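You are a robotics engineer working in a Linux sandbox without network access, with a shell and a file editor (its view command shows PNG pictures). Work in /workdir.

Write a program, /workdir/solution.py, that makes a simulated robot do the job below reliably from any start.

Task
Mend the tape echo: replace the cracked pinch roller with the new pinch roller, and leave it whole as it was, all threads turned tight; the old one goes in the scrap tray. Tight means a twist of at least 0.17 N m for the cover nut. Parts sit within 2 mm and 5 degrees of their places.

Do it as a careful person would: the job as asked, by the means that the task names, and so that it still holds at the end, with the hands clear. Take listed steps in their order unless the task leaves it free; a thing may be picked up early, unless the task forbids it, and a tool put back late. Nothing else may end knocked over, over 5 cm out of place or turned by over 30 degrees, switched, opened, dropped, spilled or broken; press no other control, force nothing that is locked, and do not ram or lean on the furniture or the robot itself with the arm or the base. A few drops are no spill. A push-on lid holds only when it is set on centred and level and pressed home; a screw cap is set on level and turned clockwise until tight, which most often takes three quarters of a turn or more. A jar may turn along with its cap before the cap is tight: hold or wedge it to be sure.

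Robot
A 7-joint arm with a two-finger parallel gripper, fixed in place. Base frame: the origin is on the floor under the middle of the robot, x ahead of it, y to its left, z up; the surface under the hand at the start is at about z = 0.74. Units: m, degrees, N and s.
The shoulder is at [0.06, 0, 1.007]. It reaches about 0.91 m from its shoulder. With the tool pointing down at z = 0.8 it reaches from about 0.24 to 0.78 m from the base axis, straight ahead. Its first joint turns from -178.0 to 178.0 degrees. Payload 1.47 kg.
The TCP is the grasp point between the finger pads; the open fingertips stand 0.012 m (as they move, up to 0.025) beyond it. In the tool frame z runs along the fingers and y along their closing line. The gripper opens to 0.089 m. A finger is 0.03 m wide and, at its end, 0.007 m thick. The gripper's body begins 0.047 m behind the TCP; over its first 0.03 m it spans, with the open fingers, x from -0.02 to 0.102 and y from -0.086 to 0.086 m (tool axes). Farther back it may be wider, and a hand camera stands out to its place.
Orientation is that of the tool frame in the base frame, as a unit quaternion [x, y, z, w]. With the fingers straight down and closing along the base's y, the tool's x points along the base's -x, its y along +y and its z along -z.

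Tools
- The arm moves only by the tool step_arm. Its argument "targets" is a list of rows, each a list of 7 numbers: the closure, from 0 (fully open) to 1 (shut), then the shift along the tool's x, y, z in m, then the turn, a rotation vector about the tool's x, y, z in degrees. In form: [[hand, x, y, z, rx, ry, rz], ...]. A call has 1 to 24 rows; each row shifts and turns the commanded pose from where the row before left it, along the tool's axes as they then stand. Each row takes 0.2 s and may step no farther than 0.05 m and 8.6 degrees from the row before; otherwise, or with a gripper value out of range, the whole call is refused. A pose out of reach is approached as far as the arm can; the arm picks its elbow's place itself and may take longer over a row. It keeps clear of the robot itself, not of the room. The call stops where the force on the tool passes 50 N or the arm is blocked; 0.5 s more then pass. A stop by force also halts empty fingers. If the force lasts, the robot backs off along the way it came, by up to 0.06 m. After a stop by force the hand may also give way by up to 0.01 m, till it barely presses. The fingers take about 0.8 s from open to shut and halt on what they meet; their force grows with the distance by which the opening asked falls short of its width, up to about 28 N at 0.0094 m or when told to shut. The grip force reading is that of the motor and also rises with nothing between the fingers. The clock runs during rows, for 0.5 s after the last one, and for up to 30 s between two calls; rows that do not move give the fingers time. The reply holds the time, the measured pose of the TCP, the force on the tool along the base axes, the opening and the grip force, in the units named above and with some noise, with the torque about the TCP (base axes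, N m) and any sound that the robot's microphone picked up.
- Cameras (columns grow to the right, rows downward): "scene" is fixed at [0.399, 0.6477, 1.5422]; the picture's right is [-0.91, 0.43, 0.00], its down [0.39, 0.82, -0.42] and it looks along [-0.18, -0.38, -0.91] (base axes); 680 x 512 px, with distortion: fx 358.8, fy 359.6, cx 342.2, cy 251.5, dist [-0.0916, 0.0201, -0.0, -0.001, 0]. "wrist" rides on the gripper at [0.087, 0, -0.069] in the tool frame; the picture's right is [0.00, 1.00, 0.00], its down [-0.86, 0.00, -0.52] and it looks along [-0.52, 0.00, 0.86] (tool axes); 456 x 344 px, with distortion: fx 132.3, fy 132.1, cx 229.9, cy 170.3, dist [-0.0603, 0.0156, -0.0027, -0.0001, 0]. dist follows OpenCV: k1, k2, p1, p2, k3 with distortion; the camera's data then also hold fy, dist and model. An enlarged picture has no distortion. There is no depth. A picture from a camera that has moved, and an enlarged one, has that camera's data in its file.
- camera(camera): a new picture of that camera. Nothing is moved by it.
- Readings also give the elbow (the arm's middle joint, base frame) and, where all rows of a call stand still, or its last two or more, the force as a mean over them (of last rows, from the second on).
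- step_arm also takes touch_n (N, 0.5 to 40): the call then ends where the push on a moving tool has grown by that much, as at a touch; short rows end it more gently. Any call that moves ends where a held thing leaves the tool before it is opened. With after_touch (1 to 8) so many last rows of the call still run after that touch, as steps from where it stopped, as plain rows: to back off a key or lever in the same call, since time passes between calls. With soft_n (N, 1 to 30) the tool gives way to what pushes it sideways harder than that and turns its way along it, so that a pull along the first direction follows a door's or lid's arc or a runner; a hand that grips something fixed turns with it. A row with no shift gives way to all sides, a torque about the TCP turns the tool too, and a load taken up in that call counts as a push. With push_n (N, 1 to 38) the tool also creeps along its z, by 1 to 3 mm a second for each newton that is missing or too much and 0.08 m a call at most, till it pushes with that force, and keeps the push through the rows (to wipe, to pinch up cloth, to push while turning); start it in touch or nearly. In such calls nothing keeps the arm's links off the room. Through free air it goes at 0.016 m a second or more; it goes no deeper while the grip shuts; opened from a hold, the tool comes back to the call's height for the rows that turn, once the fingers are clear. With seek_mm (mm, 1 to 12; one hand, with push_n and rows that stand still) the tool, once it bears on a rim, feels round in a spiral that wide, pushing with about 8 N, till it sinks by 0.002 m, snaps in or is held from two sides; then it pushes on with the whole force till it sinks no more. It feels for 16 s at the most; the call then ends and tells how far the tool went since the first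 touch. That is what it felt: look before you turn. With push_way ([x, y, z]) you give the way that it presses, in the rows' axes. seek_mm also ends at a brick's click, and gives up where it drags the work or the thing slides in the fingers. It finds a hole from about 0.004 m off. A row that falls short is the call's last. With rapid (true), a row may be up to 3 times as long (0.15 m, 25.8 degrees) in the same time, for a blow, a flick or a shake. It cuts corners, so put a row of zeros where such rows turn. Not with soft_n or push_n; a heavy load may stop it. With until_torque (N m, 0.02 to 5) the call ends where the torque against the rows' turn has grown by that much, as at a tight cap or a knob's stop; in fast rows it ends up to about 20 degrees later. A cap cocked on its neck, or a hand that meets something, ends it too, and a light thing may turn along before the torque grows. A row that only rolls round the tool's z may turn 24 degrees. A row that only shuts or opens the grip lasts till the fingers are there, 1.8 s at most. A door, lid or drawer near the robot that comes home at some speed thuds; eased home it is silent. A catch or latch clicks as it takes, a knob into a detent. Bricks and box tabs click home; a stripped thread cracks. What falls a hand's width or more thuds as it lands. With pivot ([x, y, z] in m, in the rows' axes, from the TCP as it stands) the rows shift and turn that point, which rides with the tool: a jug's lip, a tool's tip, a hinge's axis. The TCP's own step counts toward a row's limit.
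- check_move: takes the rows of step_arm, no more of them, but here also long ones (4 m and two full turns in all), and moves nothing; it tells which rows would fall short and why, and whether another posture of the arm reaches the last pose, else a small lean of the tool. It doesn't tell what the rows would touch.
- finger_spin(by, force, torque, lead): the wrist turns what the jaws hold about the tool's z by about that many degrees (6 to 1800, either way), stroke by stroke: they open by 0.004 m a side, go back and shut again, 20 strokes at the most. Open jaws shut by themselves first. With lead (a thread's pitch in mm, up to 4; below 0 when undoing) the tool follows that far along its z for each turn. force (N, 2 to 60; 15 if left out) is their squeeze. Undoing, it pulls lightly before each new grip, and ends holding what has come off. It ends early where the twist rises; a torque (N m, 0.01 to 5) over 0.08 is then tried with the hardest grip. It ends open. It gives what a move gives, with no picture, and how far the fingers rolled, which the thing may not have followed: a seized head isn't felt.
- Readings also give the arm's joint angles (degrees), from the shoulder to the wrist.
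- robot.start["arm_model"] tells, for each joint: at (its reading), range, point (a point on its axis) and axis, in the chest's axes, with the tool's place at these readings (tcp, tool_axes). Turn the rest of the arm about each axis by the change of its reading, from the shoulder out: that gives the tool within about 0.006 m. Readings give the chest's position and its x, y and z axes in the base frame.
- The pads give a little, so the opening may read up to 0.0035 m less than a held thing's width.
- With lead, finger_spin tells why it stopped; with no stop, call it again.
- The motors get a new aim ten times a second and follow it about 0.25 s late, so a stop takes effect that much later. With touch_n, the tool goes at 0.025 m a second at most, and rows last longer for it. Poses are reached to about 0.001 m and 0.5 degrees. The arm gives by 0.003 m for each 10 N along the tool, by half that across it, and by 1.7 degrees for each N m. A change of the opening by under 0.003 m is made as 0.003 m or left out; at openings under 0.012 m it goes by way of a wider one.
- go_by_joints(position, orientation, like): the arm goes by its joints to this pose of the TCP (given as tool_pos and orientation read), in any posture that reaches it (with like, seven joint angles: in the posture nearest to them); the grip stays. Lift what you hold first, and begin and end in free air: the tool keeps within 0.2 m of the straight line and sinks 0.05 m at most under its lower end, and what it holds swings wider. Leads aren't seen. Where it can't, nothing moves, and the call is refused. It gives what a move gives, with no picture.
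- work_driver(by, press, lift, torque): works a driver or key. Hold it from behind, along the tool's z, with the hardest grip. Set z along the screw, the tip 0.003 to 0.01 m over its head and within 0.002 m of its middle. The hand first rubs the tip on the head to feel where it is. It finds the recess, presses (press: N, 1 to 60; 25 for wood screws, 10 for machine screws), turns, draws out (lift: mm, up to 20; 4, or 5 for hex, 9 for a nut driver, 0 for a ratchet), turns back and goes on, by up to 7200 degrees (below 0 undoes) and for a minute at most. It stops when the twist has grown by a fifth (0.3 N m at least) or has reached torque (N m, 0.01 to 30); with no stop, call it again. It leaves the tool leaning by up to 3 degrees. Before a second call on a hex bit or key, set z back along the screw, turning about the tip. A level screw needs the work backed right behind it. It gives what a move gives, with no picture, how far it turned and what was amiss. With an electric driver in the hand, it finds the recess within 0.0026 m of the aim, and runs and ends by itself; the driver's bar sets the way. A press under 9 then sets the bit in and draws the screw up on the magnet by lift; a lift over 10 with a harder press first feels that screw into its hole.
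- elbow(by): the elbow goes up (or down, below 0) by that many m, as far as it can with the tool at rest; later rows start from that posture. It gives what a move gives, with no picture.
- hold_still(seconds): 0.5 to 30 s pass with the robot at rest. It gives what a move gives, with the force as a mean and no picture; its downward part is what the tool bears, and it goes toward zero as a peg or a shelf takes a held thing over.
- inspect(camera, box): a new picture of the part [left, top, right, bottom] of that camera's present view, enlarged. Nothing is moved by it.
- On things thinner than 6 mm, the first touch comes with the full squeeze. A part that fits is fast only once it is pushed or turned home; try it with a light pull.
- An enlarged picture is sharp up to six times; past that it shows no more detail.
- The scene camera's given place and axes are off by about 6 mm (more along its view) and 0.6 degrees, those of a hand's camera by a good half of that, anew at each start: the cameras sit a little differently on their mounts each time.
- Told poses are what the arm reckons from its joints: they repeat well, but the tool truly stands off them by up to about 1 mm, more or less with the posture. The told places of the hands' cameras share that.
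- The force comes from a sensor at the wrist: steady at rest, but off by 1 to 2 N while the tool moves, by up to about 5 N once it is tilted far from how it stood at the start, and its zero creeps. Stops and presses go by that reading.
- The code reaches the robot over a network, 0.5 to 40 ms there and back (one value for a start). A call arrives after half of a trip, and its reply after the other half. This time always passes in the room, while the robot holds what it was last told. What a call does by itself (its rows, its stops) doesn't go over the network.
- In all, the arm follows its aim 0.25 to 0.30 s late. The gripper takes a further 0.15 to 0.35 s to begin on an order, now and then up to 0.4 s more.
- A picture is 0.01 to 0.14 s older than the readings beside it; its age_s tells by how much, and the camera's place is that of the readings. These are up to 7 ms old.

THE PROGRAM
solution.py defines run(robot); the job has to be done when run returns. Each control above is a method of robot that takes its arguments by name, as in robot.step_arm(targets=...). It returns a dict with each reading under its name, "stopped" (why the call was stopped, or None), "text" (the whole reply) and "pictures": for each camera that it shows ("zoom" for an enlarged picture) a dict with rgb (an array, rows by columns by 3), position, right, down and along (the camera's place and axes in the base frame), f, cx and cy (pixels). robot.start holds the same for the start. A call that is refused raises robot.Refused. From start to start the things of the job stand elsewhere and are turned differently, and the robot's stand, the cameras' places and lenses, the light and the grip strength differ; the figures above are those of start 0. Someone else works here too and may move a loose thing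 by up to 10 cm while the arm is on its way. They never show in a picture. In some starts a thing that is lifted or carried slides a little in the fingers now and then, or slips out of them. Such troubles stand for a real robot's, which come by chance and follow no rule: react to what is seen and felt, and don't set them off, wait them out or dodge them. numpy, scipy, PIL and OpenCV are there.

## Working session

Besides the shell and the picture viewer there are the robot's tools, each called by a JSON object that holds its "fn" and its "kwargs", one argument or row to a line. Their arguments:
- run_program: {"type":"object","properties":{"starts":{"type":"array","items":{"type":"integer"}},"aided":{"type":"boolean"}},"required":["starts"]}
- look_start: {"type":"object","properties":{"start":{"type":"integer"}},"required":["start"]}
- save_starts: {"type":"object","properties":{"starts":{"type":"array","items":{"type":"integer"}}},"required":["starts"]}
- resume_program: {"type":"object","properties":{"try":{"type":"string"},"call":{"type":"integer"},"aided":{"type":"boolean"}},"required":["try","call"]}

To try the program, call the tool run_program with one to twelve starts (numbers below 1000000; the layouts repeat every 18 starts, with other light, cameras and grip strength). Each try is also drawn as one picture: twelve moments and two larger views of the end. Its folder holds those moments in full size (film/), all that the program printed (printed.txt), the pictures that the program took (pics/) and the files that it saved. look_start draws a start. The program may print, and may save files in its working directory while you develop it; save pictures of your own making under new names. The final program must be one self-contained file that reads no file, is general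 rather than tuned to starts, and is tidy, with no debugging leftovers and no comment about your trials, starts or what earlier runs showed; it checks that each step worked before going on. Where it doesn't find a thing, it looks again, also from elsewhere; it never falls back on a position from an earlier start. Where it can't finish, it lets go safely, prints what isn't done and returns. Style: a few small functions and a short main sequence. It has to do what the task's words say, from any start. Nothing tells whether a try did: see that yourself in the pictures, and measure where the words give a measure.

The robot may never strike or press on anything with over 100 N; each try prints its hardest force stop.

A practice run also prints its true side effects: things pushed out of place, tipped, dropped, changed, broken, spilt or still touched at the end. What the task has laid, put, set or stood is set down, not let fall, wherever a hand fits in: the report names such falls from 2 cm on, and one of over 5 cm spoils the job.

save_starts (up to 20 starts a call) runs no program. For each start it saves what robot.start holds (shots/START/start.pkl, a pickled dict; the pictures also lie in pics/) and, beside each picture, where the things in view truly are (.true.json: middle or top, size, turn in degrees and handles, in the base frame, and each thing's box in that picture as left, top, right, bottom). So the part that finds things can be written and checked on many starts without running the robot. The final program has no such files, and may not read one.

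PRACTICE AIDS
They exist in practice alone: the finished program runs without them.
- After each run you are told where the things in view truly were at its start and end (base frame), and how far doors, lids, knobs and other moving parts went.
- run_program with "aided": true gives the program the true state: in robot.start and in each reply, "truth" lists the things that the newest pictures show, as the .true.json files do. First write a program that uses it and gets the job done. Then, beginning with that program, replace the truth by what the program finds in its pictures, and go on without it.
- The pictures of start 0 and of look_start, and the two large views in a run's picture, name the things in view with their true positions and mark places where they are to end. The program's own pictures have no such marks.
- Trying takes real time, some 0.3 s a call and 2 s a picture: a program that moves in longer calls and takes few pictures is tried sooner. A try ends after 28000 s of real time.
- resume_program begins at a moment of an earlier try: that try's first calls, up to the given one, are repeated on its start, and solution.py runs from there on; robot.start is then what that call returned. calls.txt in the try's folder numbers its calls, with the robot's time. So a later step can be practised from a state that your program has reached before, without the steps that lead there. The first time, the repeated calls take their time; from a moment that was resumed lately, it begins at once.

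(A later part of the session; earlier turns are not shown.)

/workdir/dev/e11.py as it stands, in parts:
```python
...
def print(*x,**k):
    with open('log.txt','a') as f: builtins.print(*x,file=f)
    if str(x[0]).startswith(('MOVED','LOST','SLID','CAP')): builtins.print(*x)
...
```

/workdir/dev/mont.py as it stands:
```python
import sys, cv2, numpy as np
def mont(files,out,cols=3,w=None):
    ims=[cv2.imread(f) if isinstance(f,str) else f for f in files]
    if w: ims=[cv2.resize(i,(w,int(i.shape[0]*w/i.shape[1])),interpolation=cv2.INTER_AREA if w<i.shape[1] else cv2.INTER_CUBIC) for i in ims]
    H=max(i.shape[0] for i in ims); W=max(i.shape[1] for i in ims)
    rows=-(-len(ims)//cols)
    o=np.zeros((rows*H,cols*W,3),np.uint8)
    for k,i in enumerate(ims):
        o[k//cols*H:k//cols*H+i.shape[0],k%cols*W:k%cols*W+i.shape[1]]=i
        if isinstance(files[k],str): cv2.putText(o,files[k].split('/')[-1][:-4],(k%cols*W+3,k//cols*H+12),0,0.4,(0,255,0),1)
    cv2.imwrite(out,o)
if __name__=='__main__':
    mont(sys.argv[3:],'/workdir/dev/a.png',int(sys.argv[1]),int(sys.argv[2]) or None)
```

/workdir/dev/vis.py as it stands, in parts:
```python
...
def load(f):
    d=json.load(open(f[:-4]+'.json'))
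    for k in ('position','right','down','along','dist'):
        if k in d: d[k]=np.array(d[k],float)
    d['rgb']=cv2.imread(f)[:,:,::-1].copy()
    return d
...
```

```bash
cd /workdir; cat runs/013_start8/log.txt | cut -c1-420
```

```text
gbj clock: 4.7
tool_pos: [0.556, 0.0244, 1.1004]
orientation: [1.0, 0.025, 0.0, -0.001]
force: [0.1, 0.2, 0.1]
moment: [-0.04, 0.01, 0.0]
gripper_width: 0.0888
grip_force: 0.1
joint angles: [-8.6, 4.3, 12.0, 90.1, -0.8, 85.8, 0.5]
elbow: [0.134, 0.0, 1.295]
chest position: [0.0002, -0.0001, 1.0069]
chest axes: [[1.0, 0.0, 0.0], [0.0, 1.0, 0.0], [0.0, 0.0, 1.0]]
spot [0.7395 0.0216 0.    ]
spin None -1030.0 6 101.8 [0.5568, 0.024, 0.8781] [-18.4, 12.4, 22.5, 118.0, -7.2, 51.1, -154.4]
spin None -900.0 6 175.1 [0.556, 0.024, 0.8803] [-13.9, 10.9, 17.5, 119.4, -4.8, 49.5, -156.6]
spin it has come off its thread and is still held -360.0 3 205.8 [0.5557, 0.0236, 0.886] [-13.3, 10.0, 16.6, 119.5, -3.6, 49.8, -157.6]
INHAND gripped cover nut [ 0.2  0.3 20. ] ('tilt', 2, [0.556, 0.024, 0.866]) w 0.0219 gf 27.9 t 205.8
INHAND lifted cover nut [-0.2  0.3 19.3] ('tilt', 2, [0.556, 0.024, 0.885]) w 0.0219 gf 27.3 t 207.2
INHAND carried cover nut [-0.5 -0.1 19.1] ('tilt', 1, [0.739, 0.021, 0.886]) w 0.0219 gf 28.2 t 211.9
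   move [0.7395 0.0216 0.78  ] [0.74, 0.0209, 0.7826] [0.7, 0.1, 0.8] 0.0 stopped in row 3: the held thing left the tool; the commanded pose is now the measured one 
   move [0.7395 0.0216 0.756 ] [0.7396, 0.0216, 0.7644] [0.2, 0.0, -0.2] 0.0 stopped in row 11: the force on the tool changed by as much as was asked; the commanded po 
INHAND gripped head cover [-0.5 -0.6 22.7] ('tilt', 0, [0.556, 0.024, 0.827]) w 0.0559 gf 27.7 t 228.9
INHAND lifted head cover [ 0.3 -0.  22.6] ('tilt', 0, [0.556, 0.024, 0.892]) w 0.0559 gf 27.5 t 232.1
INHAND carried head cover [ 0.   0.3 22.5] ('tilt', 0, [0.626, 0.023, 0.892]) w 0.0559 gf 27.3 t 233.2
   move [0.626  0.0228 0.846 ] [0.6266, 0.0229, 0.8578] [-0.3, -0.2, 0.3] 0.0559 stopped in row 9: the force on the tool changed by as much as was asked; the commanded pos 
INHAND gripped roller cap [ 0.   0.  22.5] ('tilt', 0, [0.55, -0.026, 0.836]) w 0.0189 gf 28.0 t 250.3
CAP pull [[1.8, -0.2, -6.2], [2.0, -0.2, -9.3], [-0.5, -0.2, -0.7]] pop 5
INHAND lifted roller cap [ 0.4 -0.6 22.3] ('tilt', 0, [0.551, -0.025, 0.882]) w 0.0189 gf 28.0 t 257.0
INHAND carried roller cap [ 0.  -0.4 22.4] ('tilt', 1, [0.626, -0.017, 0.883]) w 0.0189 gf 27.8 t 258.2
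   move [ 0.6253 -0.0172  0.871 ] [0.6254, -0.0164, 0.884] [-0.3, -0.1, 0.4] 0.0189 stopped in row 8: the force on the tool changed by as much as was asked; the commanded pos 
INHAND gripped cracked pinch roller [-0.1 -0.3 20.4] ('tilt', 0, [0.55, -0.026, 0.823]) w 0.0227 gf 28.0 t 270.4
INHAND lifted cracked pinch roller [-0.1 -0.7 19.5] ('tilt', 0, [0.55, -0.025, 0.886]) w 0.0227 gf 28.0 t 273.7
INHAND carried cracked pinch roller [-0.6 -0.5 21. ] ('tilt', 1, [0.665, 0.23, 0.884]) w 0.0227 gf 27.8 t 275.7
   move [0.666 0.229 0.759] [0.6647, 0.2287, 0.7709] [0.3, 0.1, 0.3] 0.0224 stopped in row 9: the force on the tool changed by as much as was asked; the commanded pos 
check 0 {'stopped': None, 'text': 'would fall short: row 1 (row 1: the arm is stretched; short by 0.062 m and 0.0 degrees; no clear posture reaches the last pose from here; it does with the tool turned by [2.0, -30.0, 0.0] degrees about the base axes)', 'would fall short': 'row 1 (row 1: the arm is stretched; short by 0.062 m and 0.0 degrees; no clear posture reaches the last pose from here; it does with the tool tur
check 5 {'stopped': None, 'text': 'would fall short: row 1 (row 1: the arm is stretched; short by 0.028 m and 1.0 degrees; no clear posture reaches the last pose from here; it does with the tool turned by [22.0, -20.0, 2.0] degrees about the base axes)', 'would fall short': 'row 1 (row 1: the arm is stretched; short by 0.028 m and 1.0 degrees; no clear posture reaches the last pose from here; it does with the tool tu
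check 10 {'stopped': None, 'text': 'every row is in reach', 'every row is in reach': '', 'pictures': {}}
check 15 {'stopped': None, 'text': 'every row is in reach', 'every row is in reach': '', 'pictures': {}}
check 20 {'stopped': None, 'text': 'every row is in reach', 'every row is in reach': '', 'pictures': {}}
INHAND gripped new pinch roller [ 0.8 -0.6 22.6] ('tilt', 2, [0.821, 0.043, 0.747]) w 0.0227 gf 28.6 t 291.9
INHAND lifted new pinch roller [ 0.9 -0.9 22.2] ('tilt', 2, [0.777, 0.041, 0.913]) w 0.0227 gf 28.3 t 293.4
   move [0.6206 0.0629 0.8737] [0.6209, 0.0633, 0.8845] [0.1, -0.2, 1.2] 0.0227 stopped in row 10: the force on the tool changed by as much as was asked; the commanded po 
INHAND gripped new pinch roller [-0.1 -0.2 18.6] ('tilt', 0, [0.628, 0.063, 0.863]) w 0.0227 gf 27.9 t 307.3
INHAND lifted new pinch roller [ 0.1 -0.4 18.6] ('tilt', 0, [0.628, 0.063, 0.886]) w 0.0227 gf 27.6 t 310.4
INHAND carried new pinch roller [-0.3  0.  18.4] ('tilt', 1, [0.549, -0.026, 0.886]) w 0.0227 gf 27.6 t 311.7
INHAND above new pinch roller [-0.2 -0.3 18.6] ('tilt', 1, [0.549, -0.026, 0.851]) w 0.0227 gf 28.5 t 313.3
   move [ 0.5494 -0.0259  0.8384] [0.5497, -0.0258, 0.8415] [-0.1, 0.1, 0.1] 0.0227 stopped in row 16: the force on the tool changed by as much as was asked; the commanded po 
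INHAND fitted new pinch roller [ 0.3 -0.8 18.5] ('tilt', 1, [0.55, -0.025, 0.823]) w 0.0227 gf 28.1 t 317.1
INHAND gripped roller cap [-0.8 -0.7 20.2] ('tilt', 0, [0.625, -0.015, 0.862]) w 0.0189 gf 27.8 t 327.1
INHAND lifted roller cap [-0.1 -0.9 20.4] ('tilt', 0, [0.625, -0.015, 0.885]) w 0.0189 gf 28.1 t 330.1
INHAND carried roller cap [ 0.  -0.9 20.2] ('tilt', 0, [0.549, -0.026, 0.885]) w 0.0189 gf 27.3 t 331.2
INHAND above roller cap [-0.2 -0.4 20.1] ('tilt', 0, [0.548, -0.026, 0.85]) w 0.0189 gf 27.8 t 332.8
   move [ 0.549  -0.0268  0.8542] [0.5487, -0.0275, 0.8638] [0.0, 0.0, 0.2] 0.0189 stopped in row 6: the force on the tool changed by as much as was asked; the commanded pos 
   seek stopped in row 4: it sank and bears again, or is held from two sides; the commanded pose is now the measured one None 336.9
INHAND fitted roller cap [-0.2 -0.4 21.1] ('tilt', 0, [0.55, -0.026, 0.837]) w 0.0189 gf 27.9 t 336.9
   move [ 0.55   -0.0265  0.862 ] [0.5507, -0.0263, 0.8679] [0.0, 0.2, 0.5] 0.0084 stopped in row 8: the force on the tool changed by as much as was asked; the commanded pos 
CAP push 16 snap [-2.3, 1.0, 16.0] 0.8679 0.8664
    T {'name': 'new pinch roller', 'centre': [0.55, -0.025, 0.823], 'size': [0.023, 0.023, 0.014], 'yaw': 95.0, 'tilt': 0, 'foot_top_z': [0.816, 0.83]}
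    T {'name': 'roller cap', 'centre': [0.55, -0.026, 0.836], 'size': [0.019, 0.019, 0.011], 'yaw': -90.0, 'tilt': 0, 'foot_top_z': [0.831, 0.842]}
INHAND gripped head cover [-0.1 -0.3 22.8] ('tilt', 0, [0.627, 0.023, 0.835]) w 0.0559 gf 27.7 t 362.2
INHAND lifted head cover [-0.1  0.7 22.5] ('tilt', 0, [0.626, 0.023, 0.891]) w 0.0559 gf 27.3 t 365.1
INHAND carried head cover [-0.7 -0.5 22.7] ('tilt', 1, [0.557, 0.023, 0.892]) w 0.0559 gf 27.8 t 366.3
INHAND above head cover [-0.8 -0.3 22.2] ('tilt', 1, [0.557, 0.024, 0.875]) w 0.0559 gf 27.6 t 367.8
   move [0.5564 0.0247 0.8467] [0.5569, 0.0246, 0.8499] [-0.2, -0.1, -0.2] 0.0559 stopped in row 2: the force on the tool changed by as much as was asked; the commanded pos 
INHAND fitted head cover [-0.6  0.1 22.9] ('tilt', 1, [0.557, 0.024, 0.827]) w 0.0559 gf 27.1 t 374.3
   move [0.702 0.017 0.787] [0.7019, 0.0174, 0.7881] [1.1, 0.1, 0.1] 0.0405 stopped in row 1: the force on the tool passed its limit at 50 N (the readings are from af 
   move [0.702 0.017 0.767] [0.7023, 0.017, 0.7879] [0.0, -0.1, 0.6] 0.0405 stopped in row 3: the force on the tool changed by as much as was asked; the commanded pos 
INHAND gripped cover nut [ 0.1  0.  40.8] ('tilt', 180, [0.702, 0.017, 0.747]) w 0.0 gf 19.7 t 385.3
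SLID gripped cover nut [ 0.1  0.  40.8] 180
    T {'name': 'cover nut', 'centre': [0.702, 0.017, 0.747], 'size': [0.024, 0.024, 0.014], 'yaw': -80.0, 'tilt': 180, 'foot_top_z': [0.74, 0.754]}
    T {'name': 'cover nut', 'centre': [0.702, 0.017, 0.747], 'size': [0.024, 0.024, 0.014], 'yaw': -80.0, 'tilt': 180, 'foot_top_z': [0.74, 0.754]}
LOST
```

View /workdir/dev/scenes0.png

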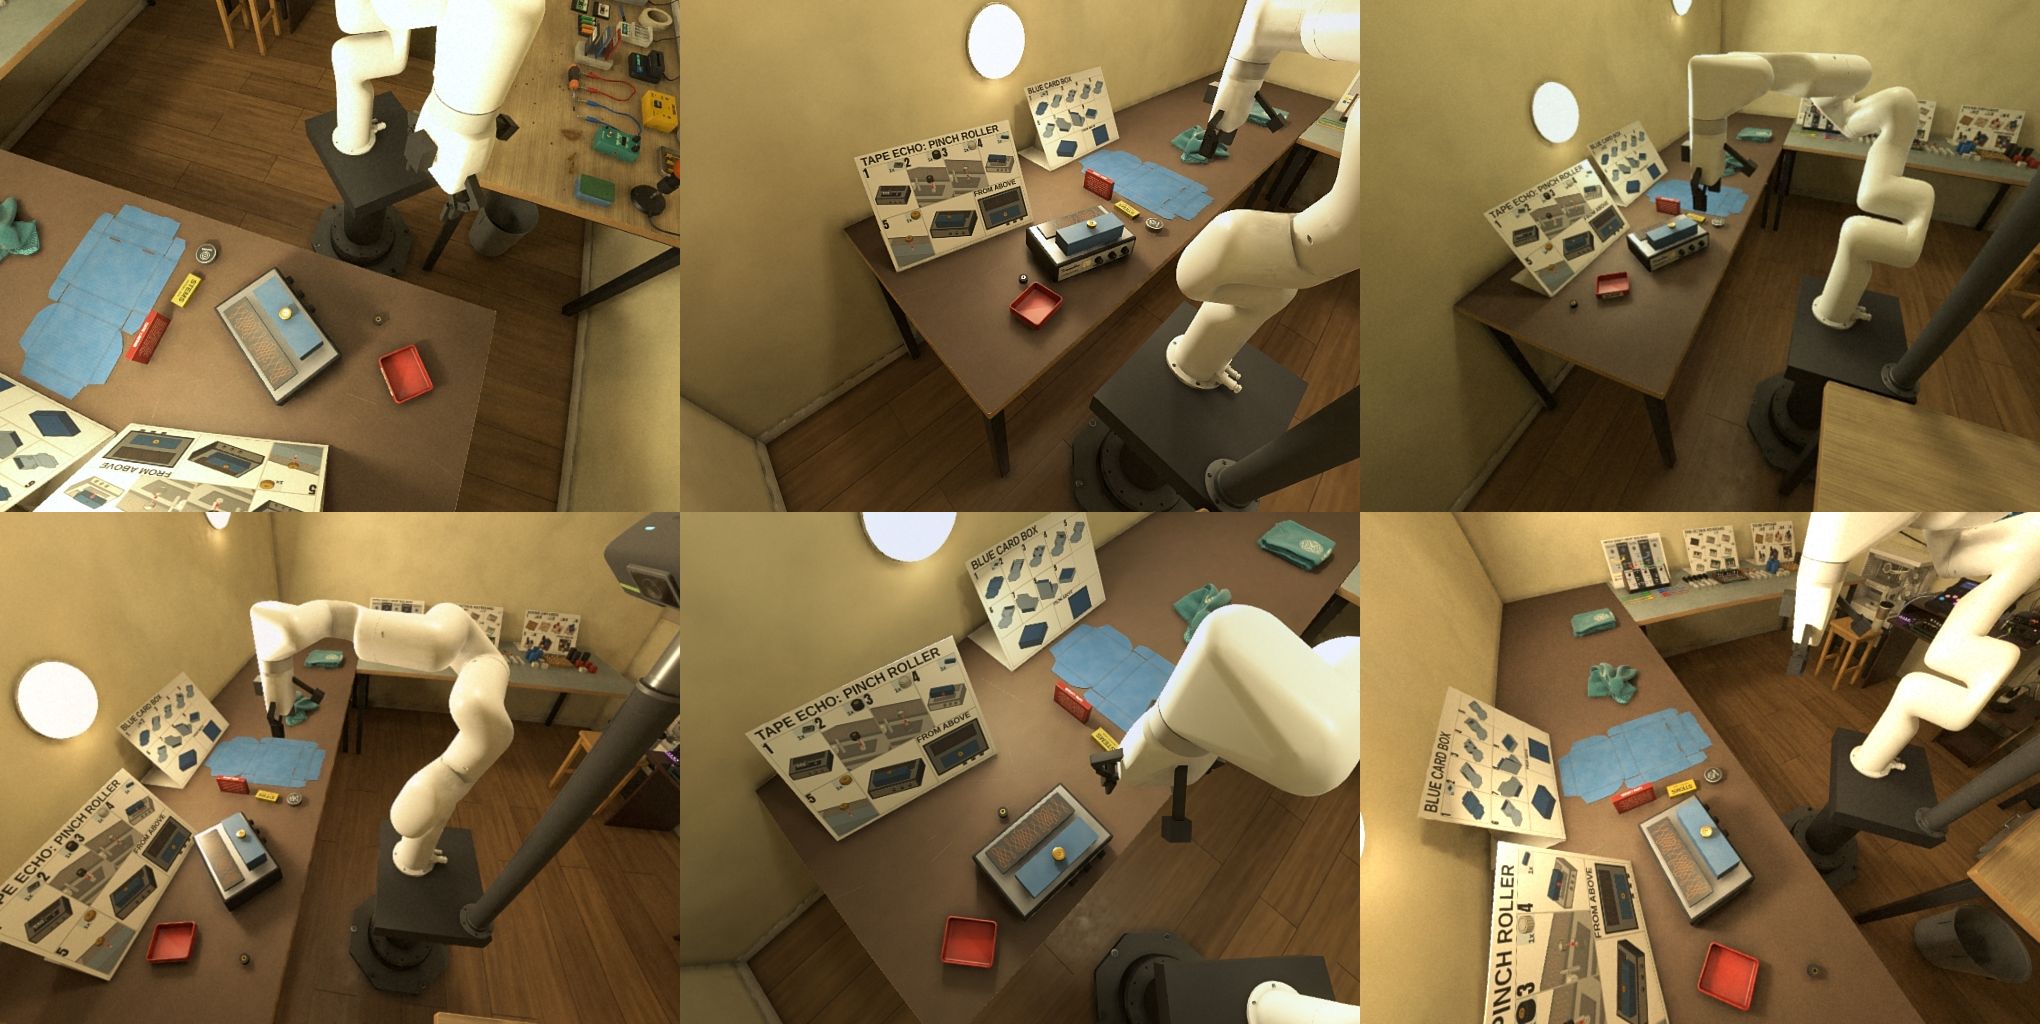

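```bash
cd /workdir; python3 - <<'E'
import pickle,glob
m=pickle.load(open('runs/013_start8/meta.pkl','rb'))
f=sorted(glob.glob('runs/013_start8/pics/*.png'))[2:]
for a,b in zip(m,f): print(b.split('/')[-1],a['tag'],end='; ')
E
ls runs/013_start8; grep -h "left the tool\|SLID\|MOVED\|LOST" runs/01[23]_*/log.txt | cut -c1-200
```

```text
003_wrist.png survey; 004_zoom.png tile; 005_zoom.png tile; 006_zoom.png tile; 007_zoom.png tile; 008_zoom.png tile; 009_zoom.png tile; 013_zoom.png calib; 014_zoom.png cover; 018_zoom.png calib; 019_zoom.png cover; 022_zoom.png calib; 026_zoom.png calib; 029_zoom.png calib; 033_zoom.png calib; 034_zoom.png cover; 049_zoom.png gripped cover nut; 051_zoom.png lifted cover nut; 054_zoom.png carried cover nut; 059_zoom.png set nut; 064_zoom.png near head cover; 069_zoom.png gripped head cover; 072_zoom.png lifted head cover; 074_zoom.png carried head cover; 079_zoom.png open; 082_zoom.png open; 086_zoom.png near roller cap; 090_zoom.png gripped roller cap; 099_zoom.png lifted roller cap; 100_zoom.png spindle old; 102_zoom.png carried roller cap; 110_zoom.png near cracked pinch roller; 115_zoom.png gripped cracked pinch roller; 118_zoom.png lifted cracked pinch roller; 119_zoom.png spindle; 121_zoom.png tray; 122_zoom.png carried cracked pinch roller; 127_zoom.png in tray; 130_zoom.png far roller; 139_zoom.png near new pinch roller; 142_zoom.png gripped new pinch roller; 144_zoom.png lifted new pinch roller; 150_wrist.png regrasp; 156_zoom.png near new pinch roller; 160_zoom.png gripped new pinch roller; 163_zoom.png lifted new pinch roller; 165_zoom.png carried new pinch roller; 168_zoom.png above new pinch roller; 171_zoom.png fitted new pinch roller; 174_zoom.png spindle new; 179_zoom.png near roller cap; 183_zoom.png gripped roller cap;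 186_zoom.png lifted roller cap; 188_zoom.png carried roller cap; 191_zoom.png above roller cap; 195_zoom.png fitted roller cap; 205_zoom.png capped; 211_zoom.png near head cover; 215_zoom.png gripped head cover; 218_zoom.png lifted head cover; 220_zoom.png carried head cover; 223_zoom.png above head cover; 227_zoom.png fitted head cover; 230_zoom.png closed; 234_zoom.png near cover nut; 238_zoom.png gripped cover nut; 240_wrist.png lost; 241_scene.png lost; calls.txt
film
film.png
log.txt
meta.pkl
pics
printed.txt
solution.py
SLID carried roller cap [-0.7  0.5 22.9] 4
SLID carried roller cap [-0.2  0.3 23. ] 4
   move [0.7395 0.0216 0.78  ] [0.74, 0.0209, 0.7826] [0.7, 0.1, 0.8] 0.0 stopped in row 3: the held thing left the tool; the commanded pose is now the measured one 
SLID gripped cover nut [ 0.1  0.  40.8] 180
LOST
```

```bash
cd /workdir/runs/013_start8/pics; python3 ../../../dev/mont.py 4 456 003_wrist.png 014_zoom.png 022_zoom.png 049_zoom.png 054_zoom.png 059_zoom.png 064_zoom.png 079_zoom.png 082_zoom.png 086_zoom.png 090_zoom.png 100_zoom.png 119_zoom.png 139_zoom.png 165_zoom.png 174_zoom.png 205_zoom.png 215_zoom.png 234_zoom.png 240_wrist.png
```

```text
(no output)
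```

View /workdir/dev/a.png

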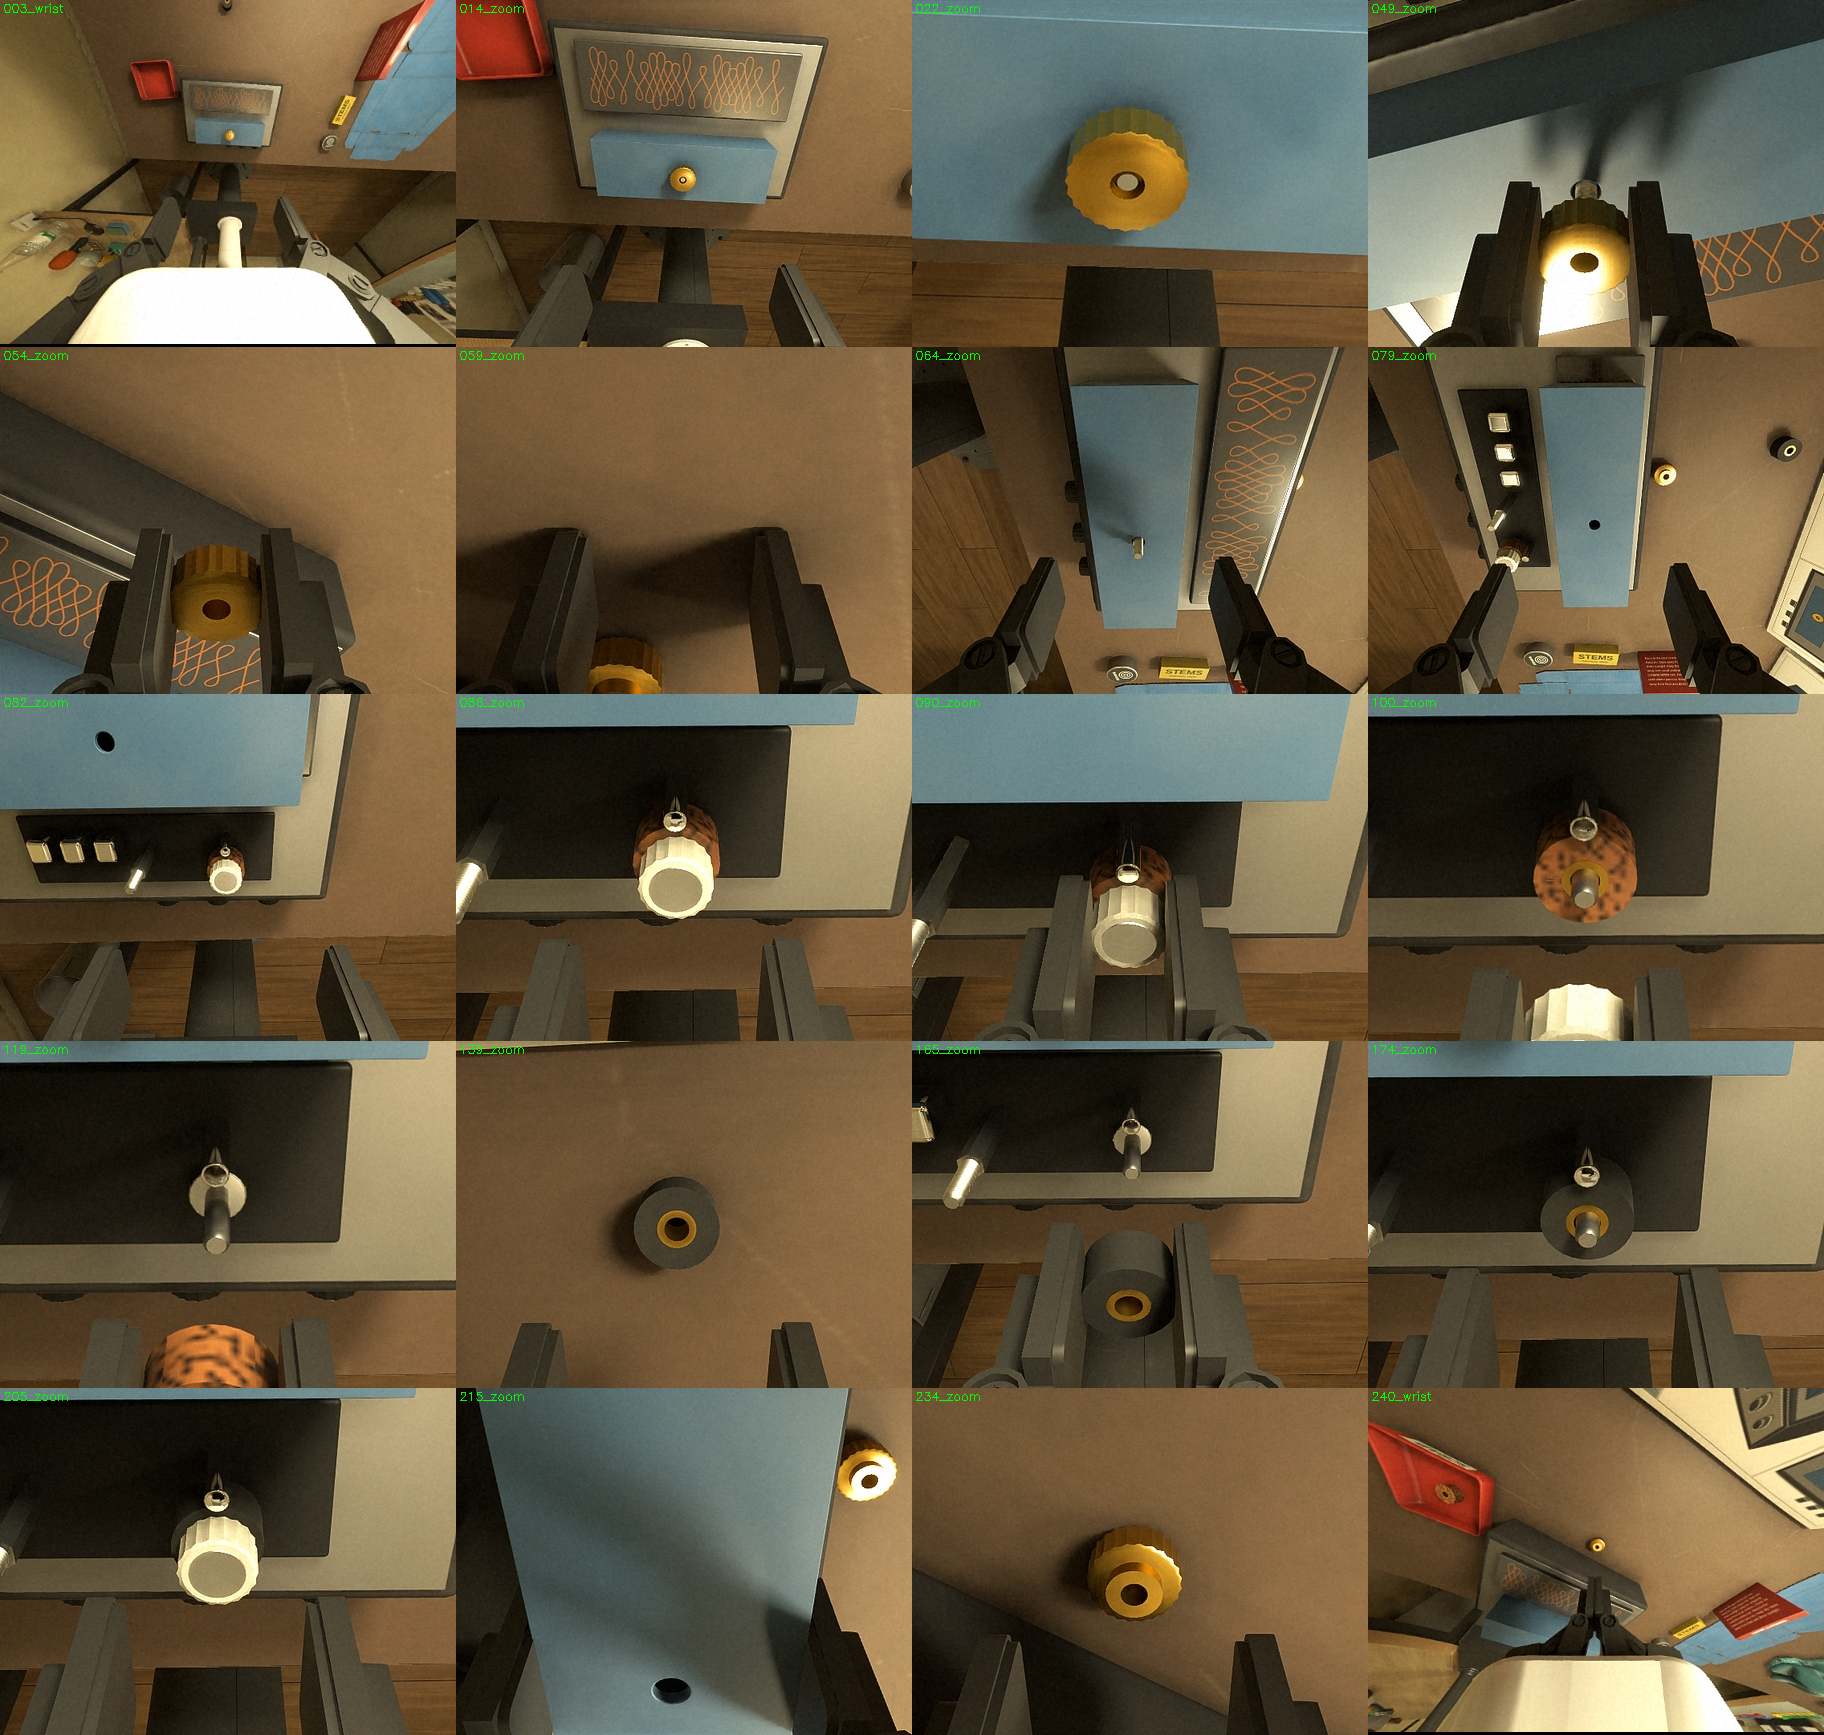

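```bash
cd /workdir; cat > dev/data.py <<'E'
import pickle,glob,cv2,numpy as np,json
np.set_printoptions(precision=4, suppress=True, linewidth=170)
RUNS=sorted(glob.glob('/workdir/runs/01[23]_start*'))
def load(run):
    m=pickle.load(open(run+'/meta.pkl','rb'))
    f=sorted(glob.glob(run+'/pics/*.png'))[2:]
    for a,b in zip(m,f):
        a['file']=b; a['pic']['rgb']=cv2.imread(b)[:,:,::-1].copy()
        a['T']={t['name']:t for t in a['truth'] if 'size' in t}
    return m
def start(k):
    s=pickle.load(open(f'/workdir/shots/{k}/start.pkl','rb'))
    T={}
    for f in glob.glob(f'/workdir/shots/{k}/**/*.true.json',recursive=True):
        d=json.load(open(f)); d=d if isinstance(d,list) else d.get('things',d)
        for t in d:
            if 'size' in t: T[t['name']]=t
    return s,T
E
python3 - <<'E'
import sys; sys.path.insert(0,'/workdir/dev')
from data import *
m=load(RUNS[0])
for a in m[:3]: print(a['tag'],{k:(v if k!='rgb' else v.shape) for k,v in a['pic'].items()})
s,T=start(0); print(list(T)); print(T['tape echo'],T['head cover'],T['scrap tray'])
print(sorted(set(a['tag'] for a in m)))
for r in RUNS: print(r,len(load(r)))
E
```

```text
survey {'position': array([ 0.5108, -0.0779,  1.1689]), 'right': array([-0.1711, -0.9853,  0.008 ]), 'down': array([-0.842 ,  0.1504,  0.5181]), 'along': array([-0.5117,  0.0819, -0.8553]), 'f': 132.3, 'cx': 229.9, 'cy': 170.3, 'fy': 132.1, 'dist': array([-0.0603,  0.0156, -0.0027, -0.0001,  0.    ]), 'model': 'radial', 'age_s': 0.028, 'rgb': (344, 456, 3)}
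tile {'position': array([ 0.5108, -0.078 ,  1.1688]), 'right': array([-0.1714, -0.9852,  0.0078]), 'down': array([-0.8419,  0.1506,  0.5182]), 'along': array([-0.5117,  0.0822, -0.8552]), 'f': 372.7, 'cx': 672.6, 'cy': 503.2, 'age_s': 0.035, 'rgb': (347, 456, 3)}
tile {'position': array([ 0.5108, -0.0781,  1.1687]), 'right': array([-0.1719, -0.9851,  0.0077]), 'down': array([-0.8418,  0.151 ,  0.5183]), 'along': array([-0.5117,  0.0826, -0.8552]), 'f': 372.2, 'cx': 233.3, 'cy': 503.7, 'age_s': 0.052, 'rgb': (347, 456, 3)}
['tape echo', 'new pinch roller', 'head cover', 'cover nut', 'scrap tray']
{'name': 'tape echo', 'centre': [0.463, 0.444, 0.8], 'size': [0.25, 0.165, 0.121], 'yaw': -78.0, 'tilt': 0, 'foot_top_z': [0.74, 0.861], 'box': [213, 266, 342, 407]} {'name': 'head cover', 'centre': [0.428, 0.437, 0.827], 'size': [0.17, 0.056, 0.042], 'yaw': -78.0, 'tilt': 0, 'foot_top_z': [0.806, 0.848], 'box': [252, 276, 324, 361]} {'name': 'scrap tray', 'centre': [0.251, 0.636, 0.753], 'size': [0.1, 0.085, 0.026], 'yaw': 86.0, 'tilt': 0, 'foot_top_z': [0.74, 0.766], 'box': [378, 345, 433, 404]}
['above cover nut', 'above head cover', 'above new pinch roller', 'above roller cap', 'calib', 'capped', 'carried cover nut', 'carried cracked pinch roller', 'carried head cover', 'carried new pinch roller', 'carried roller cap', 'closed', 'cover', 'fitted cover nut', 'fitted head cover', 'fitted new pinch roller', 'fitted roller cap', 'gripped cover nut', 'gripped cracked pinch roller', 'gripped head cover', 'gripped new pinch roller', 'gripped roller cap', 'in tray', 'lifted cover nut', 'lifted cracked pinch roller', 'lifted head cover', 'lifted new pinch roller', 'lifted roller cap', 'near cover nut', 'near cracked pinch roller', 'near head cover', 'near new pinch roller', 'near roller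 cap', 'nut on', 'open', 'set nut', 'spindle', 'spindle new', 'spindle old', 'survey', 'tile', 'tray']
/workdir/runs/012_start1 66
/workdir/runs/012_start3 66
/workdir/runs/012_start5 66
/workdir/runs/013_start2 71
/workdir/runs/013_start4 66
/workdir/runs/013_start6 66
/workdir/runs/013_start7 66
/workdir/runs/013_start8 68
/workdir/runs/013_start9 66
```

```bash
cd /workdir; cat > dev/core.py <<'E'
import cv2
import numpy as np
from scipy.optimize import least_squares
from scipy.spatial.transform import Rotation

UP = np.array([0.0, 0.0, 1.0])
def unit(v):
    return v / (np.linalg.norm(v, axis=-1, keepdims=True) + 1e-12)
def turn(rotvec):
    return Rotation.from_rotvec(rotvec).as_matrix()
def level(yaw):
    return turn(np.radians(yaw) * UP)

class View:
    def __init__(self, picture, mount=np.zeros(6)):
        self.rgb = picture["rgb"].astype(np.float32)
        self.told = np.array(picture["position"]), np.array([picture[k] for k in ("right", "down", "along")])
        self.f, self.centre = picture["f"], np.array([picture["cx"], picture["cy"]])
        self.remount(mount)
    def remount(self, mount):
        eye, axes = self.told
        self.eye, self.axes = eye + mount[:3] @ axes, turn(mount[3:]) @ axes
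    def project(self, points):
        v = (points - self.eye) @ self.axes.T
        return self.centre + self.f * v[..., :2] / np.maximum(v[..., 2:], 1e-3)
    def shows(self, uv):
        return ((uv > 1) & (uv < np.array(self.rgb.shape[1::-1]) - 2)).all(-1)
    def sample(self, uv, image=None):
        flat = np.clip(uv.reshape(-1, 2), -9, 9999).astype(np.float32)
        flat = np.resize(flat, (len(flat) // 1024 + 1, 1024, 2))
        out = cv2.remap(self.rgb if image is None else image, flat, None, cv2.INTER_LINEAR, borderMode=cv2.BORDER_REPLICATE)
        return out.reshape(flat.size // 2, -1)[:uv.size // 2].reshape(*uv.shape[:-1], -1)
    def strokes(self, points, tangents):
        uv = self.project(points)
        along = unit(self.project(points + 1e-4 * tangents) - uv)
        return uv, along, along[..., ::-1] * [1, -1]

def arc(radius, z, count, first=0.0, last=360.0):
    a = np.radians(first + (np.arange(count) + 0.5) * (last - first) / count)
    c, s = np.cos(a), np.sin(a)
    return np.stack([radius * c, radius * s, z + 0 * a, -s, c, 0 * a], -1)
def line(a, b, count):
    a, b = np.array(a, float), np.array(b, float)
    return np.array([[*(a + (b - a) * (i + 0.5) / count), *unit(b - a)] for i in range(count)])
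def oblong(x0, x1, y0, y1, z, count, corner=0.004):
    return np.vstack([line((x0 + corner, y, z), (x1 - corner, y, z), 2 * count) for y in (y0, y1)]
                     + [line((x, y0 + corner, z), (x, y1 - corner, z), count) for x in (x0, x1)])
def drum(radius, top, bottom):
    return np.vstack([arc(radius, top, 32), arc(radius, bottom, 10, -75, 75)]
                     + [line((0, y, top), (0, y, bottom), 3) for y in (radius, -radius)])
def facing(axis, toward):
    side = unit(np.cross(axis, toward))
    return np.stack([np.cross(side, axis), side, axis + 0 * side], -1)

def snap(view, points, tangents, reach):
    uv, along, across = view.strokes(points, tangents)
    steps = np.linspace(-1, 1, 21)
    probe = uv[:, None] + reach * steps[:, None] * across[:, None]
    rise = np.mean([view.sample(probe + k * along[:, None] + across[:, None]) - view.sample(probe + k * along[:, None] - across[:, None]) for k in (-1.5, 0, 1.5)], 0)
    rise = np.linalg.norm(rise, axis=-1)
    peak = (rise[:, 1:-1] >= rise[:, :-2]) & (rise[:, 1:-1] >= rise[:, 2:])
    best = 1 + np.argmax(peak * rise[:, 1:-1] * np.exp(-2 * steps[1:-1] ** 2), 1)
    a, b, c = (rise[np.arange(len(uv)), best + k] for k in (-1, 0, 1))
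    shift = reach * (steps[best] + 0.1 * np.clip(0.5 * (a - c) / np.minimum(a - 2 * b + c, -1e-6), -1, 1))
    weight = b ** 2 / (b ** 2 + (4 + 0.08 * view.sample(uv).mean(-1)) ** 2) * view.shows(uv) * peak.any(1)
    return uv + shift[:, None] * across, across, weight

def adjust(views, outline, slack, reaches=(8, 5, 3, 2)):
    """outline(view, x) -> points, tangents"""
    slack = np.array(slack, float); x = np.zeros(len(slack))
    for reach in reaches:
        found = [snap(v, *outline(v, x * slack), reach) for v in views]
        def misfit(y):
            out = []
            for v, (uv, across, weight) in zip(views, found):
                points = outline(v, y * slack)[0]
                out.append(((v.project(points) - uv) * across).sum(-1))
            return np.concatenate(out)
        weight = np.concatenate([f[2] for f in found])
        for _ in range(4):
            r = misfit(x)
            J = np.stack([(misfit(x + 1e-3 * e) - r) / 1e-3 for e in np.eye(len(x))], -1)
            w = 0.3 * weight / (1 + (r / (0.3 * reach)) ** 2)
            x -= np.linalg.solve(J.T @ (w[:, None] * J) + np.eye(len(x)), J.T @ (w * r) + x)
    r = misfit(x)
    return x * slack, np.mean(weight * np.exp(-r ** 2 / 2)), r, weight

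def placed(shape, p, R):
    return p[..., None, :] + shape[:, :3] @ np.swapaxes(R, -1, -2), shape[:, 3:] @ np.swapaxes(R, -1, -2)

def contrast(view, points, tangents, blur):
    image = cv2.GaussianBlur(view.rgb, (0, 0), blur)
    uv, along, across = view.strokes(points, tangents)
    def step(way):
        a, b = view.sample(uv + blur * way, image), view.sample(uv - blur * way, image)
        return np.linalg.norm(a - b, axis=-1) / (40 + (a + b).mean(-1))
    over = np.maximum(step(across) - step(along), 0)
    return (over / (over + 0.06) * view.shows(uv)).mean(-1)

def draw(view, points, k=2, img=None, col=(0,255,0)):
    if img is None: img = cv2.resize(view.rgb.astype(np.uint8)[:, :, ::-1], None, fx=k, fy=k, interpolation=cv2.INTER_CUBIC)
    for u, v in view.project(points): cv2.circle(img, (int(((u+.5) * k-.5) * 16), int(((v+.5) * k-.5) * 16)), 20, col, -1, cv2.LINE_AA, 4)
    return img
E
cat > dev/t1.py <<'E'
import sys; sys.path.insert(0,'/workdir/dev')
from data import *; from core import *; from mont import mont
NUT=np.vstack([drum(0.0118,0.007,-0.003),arc(0.0033,0.007,12)])
ims=[]; cal={}
for run in RUNS:
    m=load(run); c=[a for a in m if a['tag']=='calib']; P0=np.array(c[0]['T']['cover nut']['centre'])
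    views=[View(a['pic']) for a in c]; each=[]
    for v in views:
        g=np.mgrid[-10:11,-10:11,0:1].reshape(3,-1).T*0.001+P0
        s=contrast(v,*placed(NUT,g,facing(UP,v.eye-g)),0.001*v.f/np.linalg.norm(v.eye-P0)*0.7); p=g[np.argmax(s)]
        x,q,r,w=adjust([v],lambda v,x:placed(NUT,p+[*x,0],facing(UP,v.eye-p)),[.005,.005]); each.append(p+[*x,0])
    for name,sl in (('full',[.002]*3+[.004]*3),('t',[.002]*3+[1e-6]*3)):
        def res(x):
            o=[]
            for v,p in zip(views,each):
                v.remount(np.zeros(6)); uv=v.project(p); v.remount(x[:6]); o.append((v.project(np.r_[x[6:],0.855])-uv)/1.0)
            return np.r_[np.concatenate(o),x[:6]/sl]
        x=least_squares(res,np.r_[np.zeros(6),P0[:2]],x_scale=1e-3).x
        print(run[-10:],name,'mount',(x[:3]*1000).round(1),np.degrees(x[3:6]).round(2),'nut err',((x[6:]-P0[:2])*1000).round(1),'res',res(x)[:-6].round(1))
        if name=='full': cal[run]=x
    res(cal[run])
    if len(ims)<12:
      for v in views: ims.append(draw(v,placed(NUT,np.r_[cal[run][6:],.855],facing(UP,v.eye-P0))[0])[147:547,256:656])
pickle.dump(cal,open('/workdir/dev/cal.pkl','wb'))
mont(ims,'/workdir/dev/a.png',6,300)
E
python3 dev/t1.py
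```

```text
012_start1 full mount [ 4.3 -0.5 -4.2] [ 0.09 -0.03 -0.09] nut err [ 0.5 -2. ] res [-0.3  0.5  0.2 -0.9 -0.1  0.6 -0.9 -0.3  0.3  0.2  0.8  0.1]
012_start1 t mount [ 4.4 -0.2 -4.1] [ 0. -0. -0.] nut err [ 0.5 -2. ] res [-0.   0.9  0.2 -0.8 -0.2  0.5 -1.  -0.7  0.4  0.3  0.7 -0. ]
012_start3 full mount [-1.6 -0.4 -1.9] [ 0.16  0.02 -0.27] nut err [0.7 0.8] res [ 0.8  0.5 -0.6 -0.6 -0.9  0.6 -0.3  0.5  0.6 -0.1  0.4 -0.7]
012_start3 t mount [-1.7 -0.  -2. ] [ 0.  0. -0.] nut err [0.7 0.8] res [ 1.1  1.3 -0.8 -0.4 -1.3  0.6 -1.2 -0.   1.7 -0.1  0.3 -0.9]
012_start5 full mount [-0.9 -4.2  1.2] [0.14 0.17 0.1 ] nut err [ 0.8 -0.4] res [-0.4  1.2 -0.3 -0.4 -0.6 -1.   0.2  0.9  0.5 -0.   0.3 -0.4]
012_start5 t mount [-1.4 -3.8  1.1] [0. 0. 0.] nut err [ 0.8 -0.4] res [-1.3  1.9 -0.2 -0.6 -0.3 -1.1  0.4  1.3  0.4 -0.5  0.4 -0.3]
013_start2 full mount [ 2.5 -1.2  0.5] [-0.1   0.1   0.12] nut err [-0.   1.1] res [-0.7 -0.   0.1 -0.3  1.4 -0.6 -0.9  0.4 -0.3  0.5  0.3 -0. ]
013_start2 t mount [ 2.2 -1.4  0.5] [-0.  0.  0.] nut err [-0.   1.1] res [-1.3 -0.5  0.2 -0.4  1.7 -0.5 -0.8  0.9 -0.4  0.1  0.4  0.2]
013_start4 full mount [-1.3 -1.7 -2.5] [-0.09 -0.01  0.21] nut err [1.5 0.5] res [ 0.2 -0.1 -0.4 -0.1 -0.  -0.1  0.1  1.1  0.2 -0.3 -0.  -0.5]
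013_start4 t mount [-1.2 -1.9 -2.6] [-0.  0.  0.] nut err [1.5 0.4] res [-0.2 -0.4 -0.2 -0.2  0.2 -0.   0.2  2.  -0.2 -1.1  0.  -0.3]
013_start6 full mount [-3.4  1.3 -2.3] [-0.01  0.21 -0.05] nut err [-0.3  0.8] res [-0.3 -0.3 -0.2  0.3  0.9  0.6 -0.3 -0.5 -0.   0.  -0.3 -0.2]
013_start6 t mount [-4.   1.2 -2.3] [-0.  0. -0.] nut err [-0.3  0.8] res [-1.1 -0.3 -0.2  0.2  1.   0.5 -0.2 -0.8  0.2  0.4 -0.3 -0.2]
013_start7 full mount [0.7 0.8 1.8] [-0.09 -0.04  0.27] nut err [1.8 0.1] res [ 0.2 -0.4  0.2 -0.1  0.5 -1.7 -0.5  1.4 -0.4  0.3  0.1  0.3]
013_start7 t mount [0.8 0.5 1.8] [-0. -0.  0.] nut err [1.8 0.1] res [-0.1 -0.8  0.4 -0.2  0.9 -1.6 -0.1  2.6 -1.1 -0.6  0.2  0.5]
013_start8 full mount [ 2.6 -2.8 -6.7] [-0.06 -0.04 -0.13] nut err [1.7 0.1] res [-0.   0.2 -0.   0.2  0.2  0.1 -0.5 -0.2  0.6 -0.1 -0.3 -0.3]
013_start8 t mount [ 2.7 -3.  -6.7] [-0. -0. -0.] nut err [1.7 0.1] res [ 0.4 -0.1 -0.1  0.3 -0.   0.1 -0.6 -0.7  0.9  0.5 -0.3 -0.4]
013_start9 full mount [-0.5  0.8 10. ] [-0.28 -0.16 -0.1 ] nut err [1.2 1.1] res [ 0.9 -0.9  0.2 -0.5 -3.4 -1.   1.4  0.9  0.6  0.7  0.6  0.4]
013_start9 t mount [-0.1  0.1 10.2] [-0. -0. -0.] nut err [1.2 1.2] res [ 1.8 -2.3  0.3 -0.2 -3.7 -0.7  1.3  0.5  0.6  1.1  0.3  0.5]
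```

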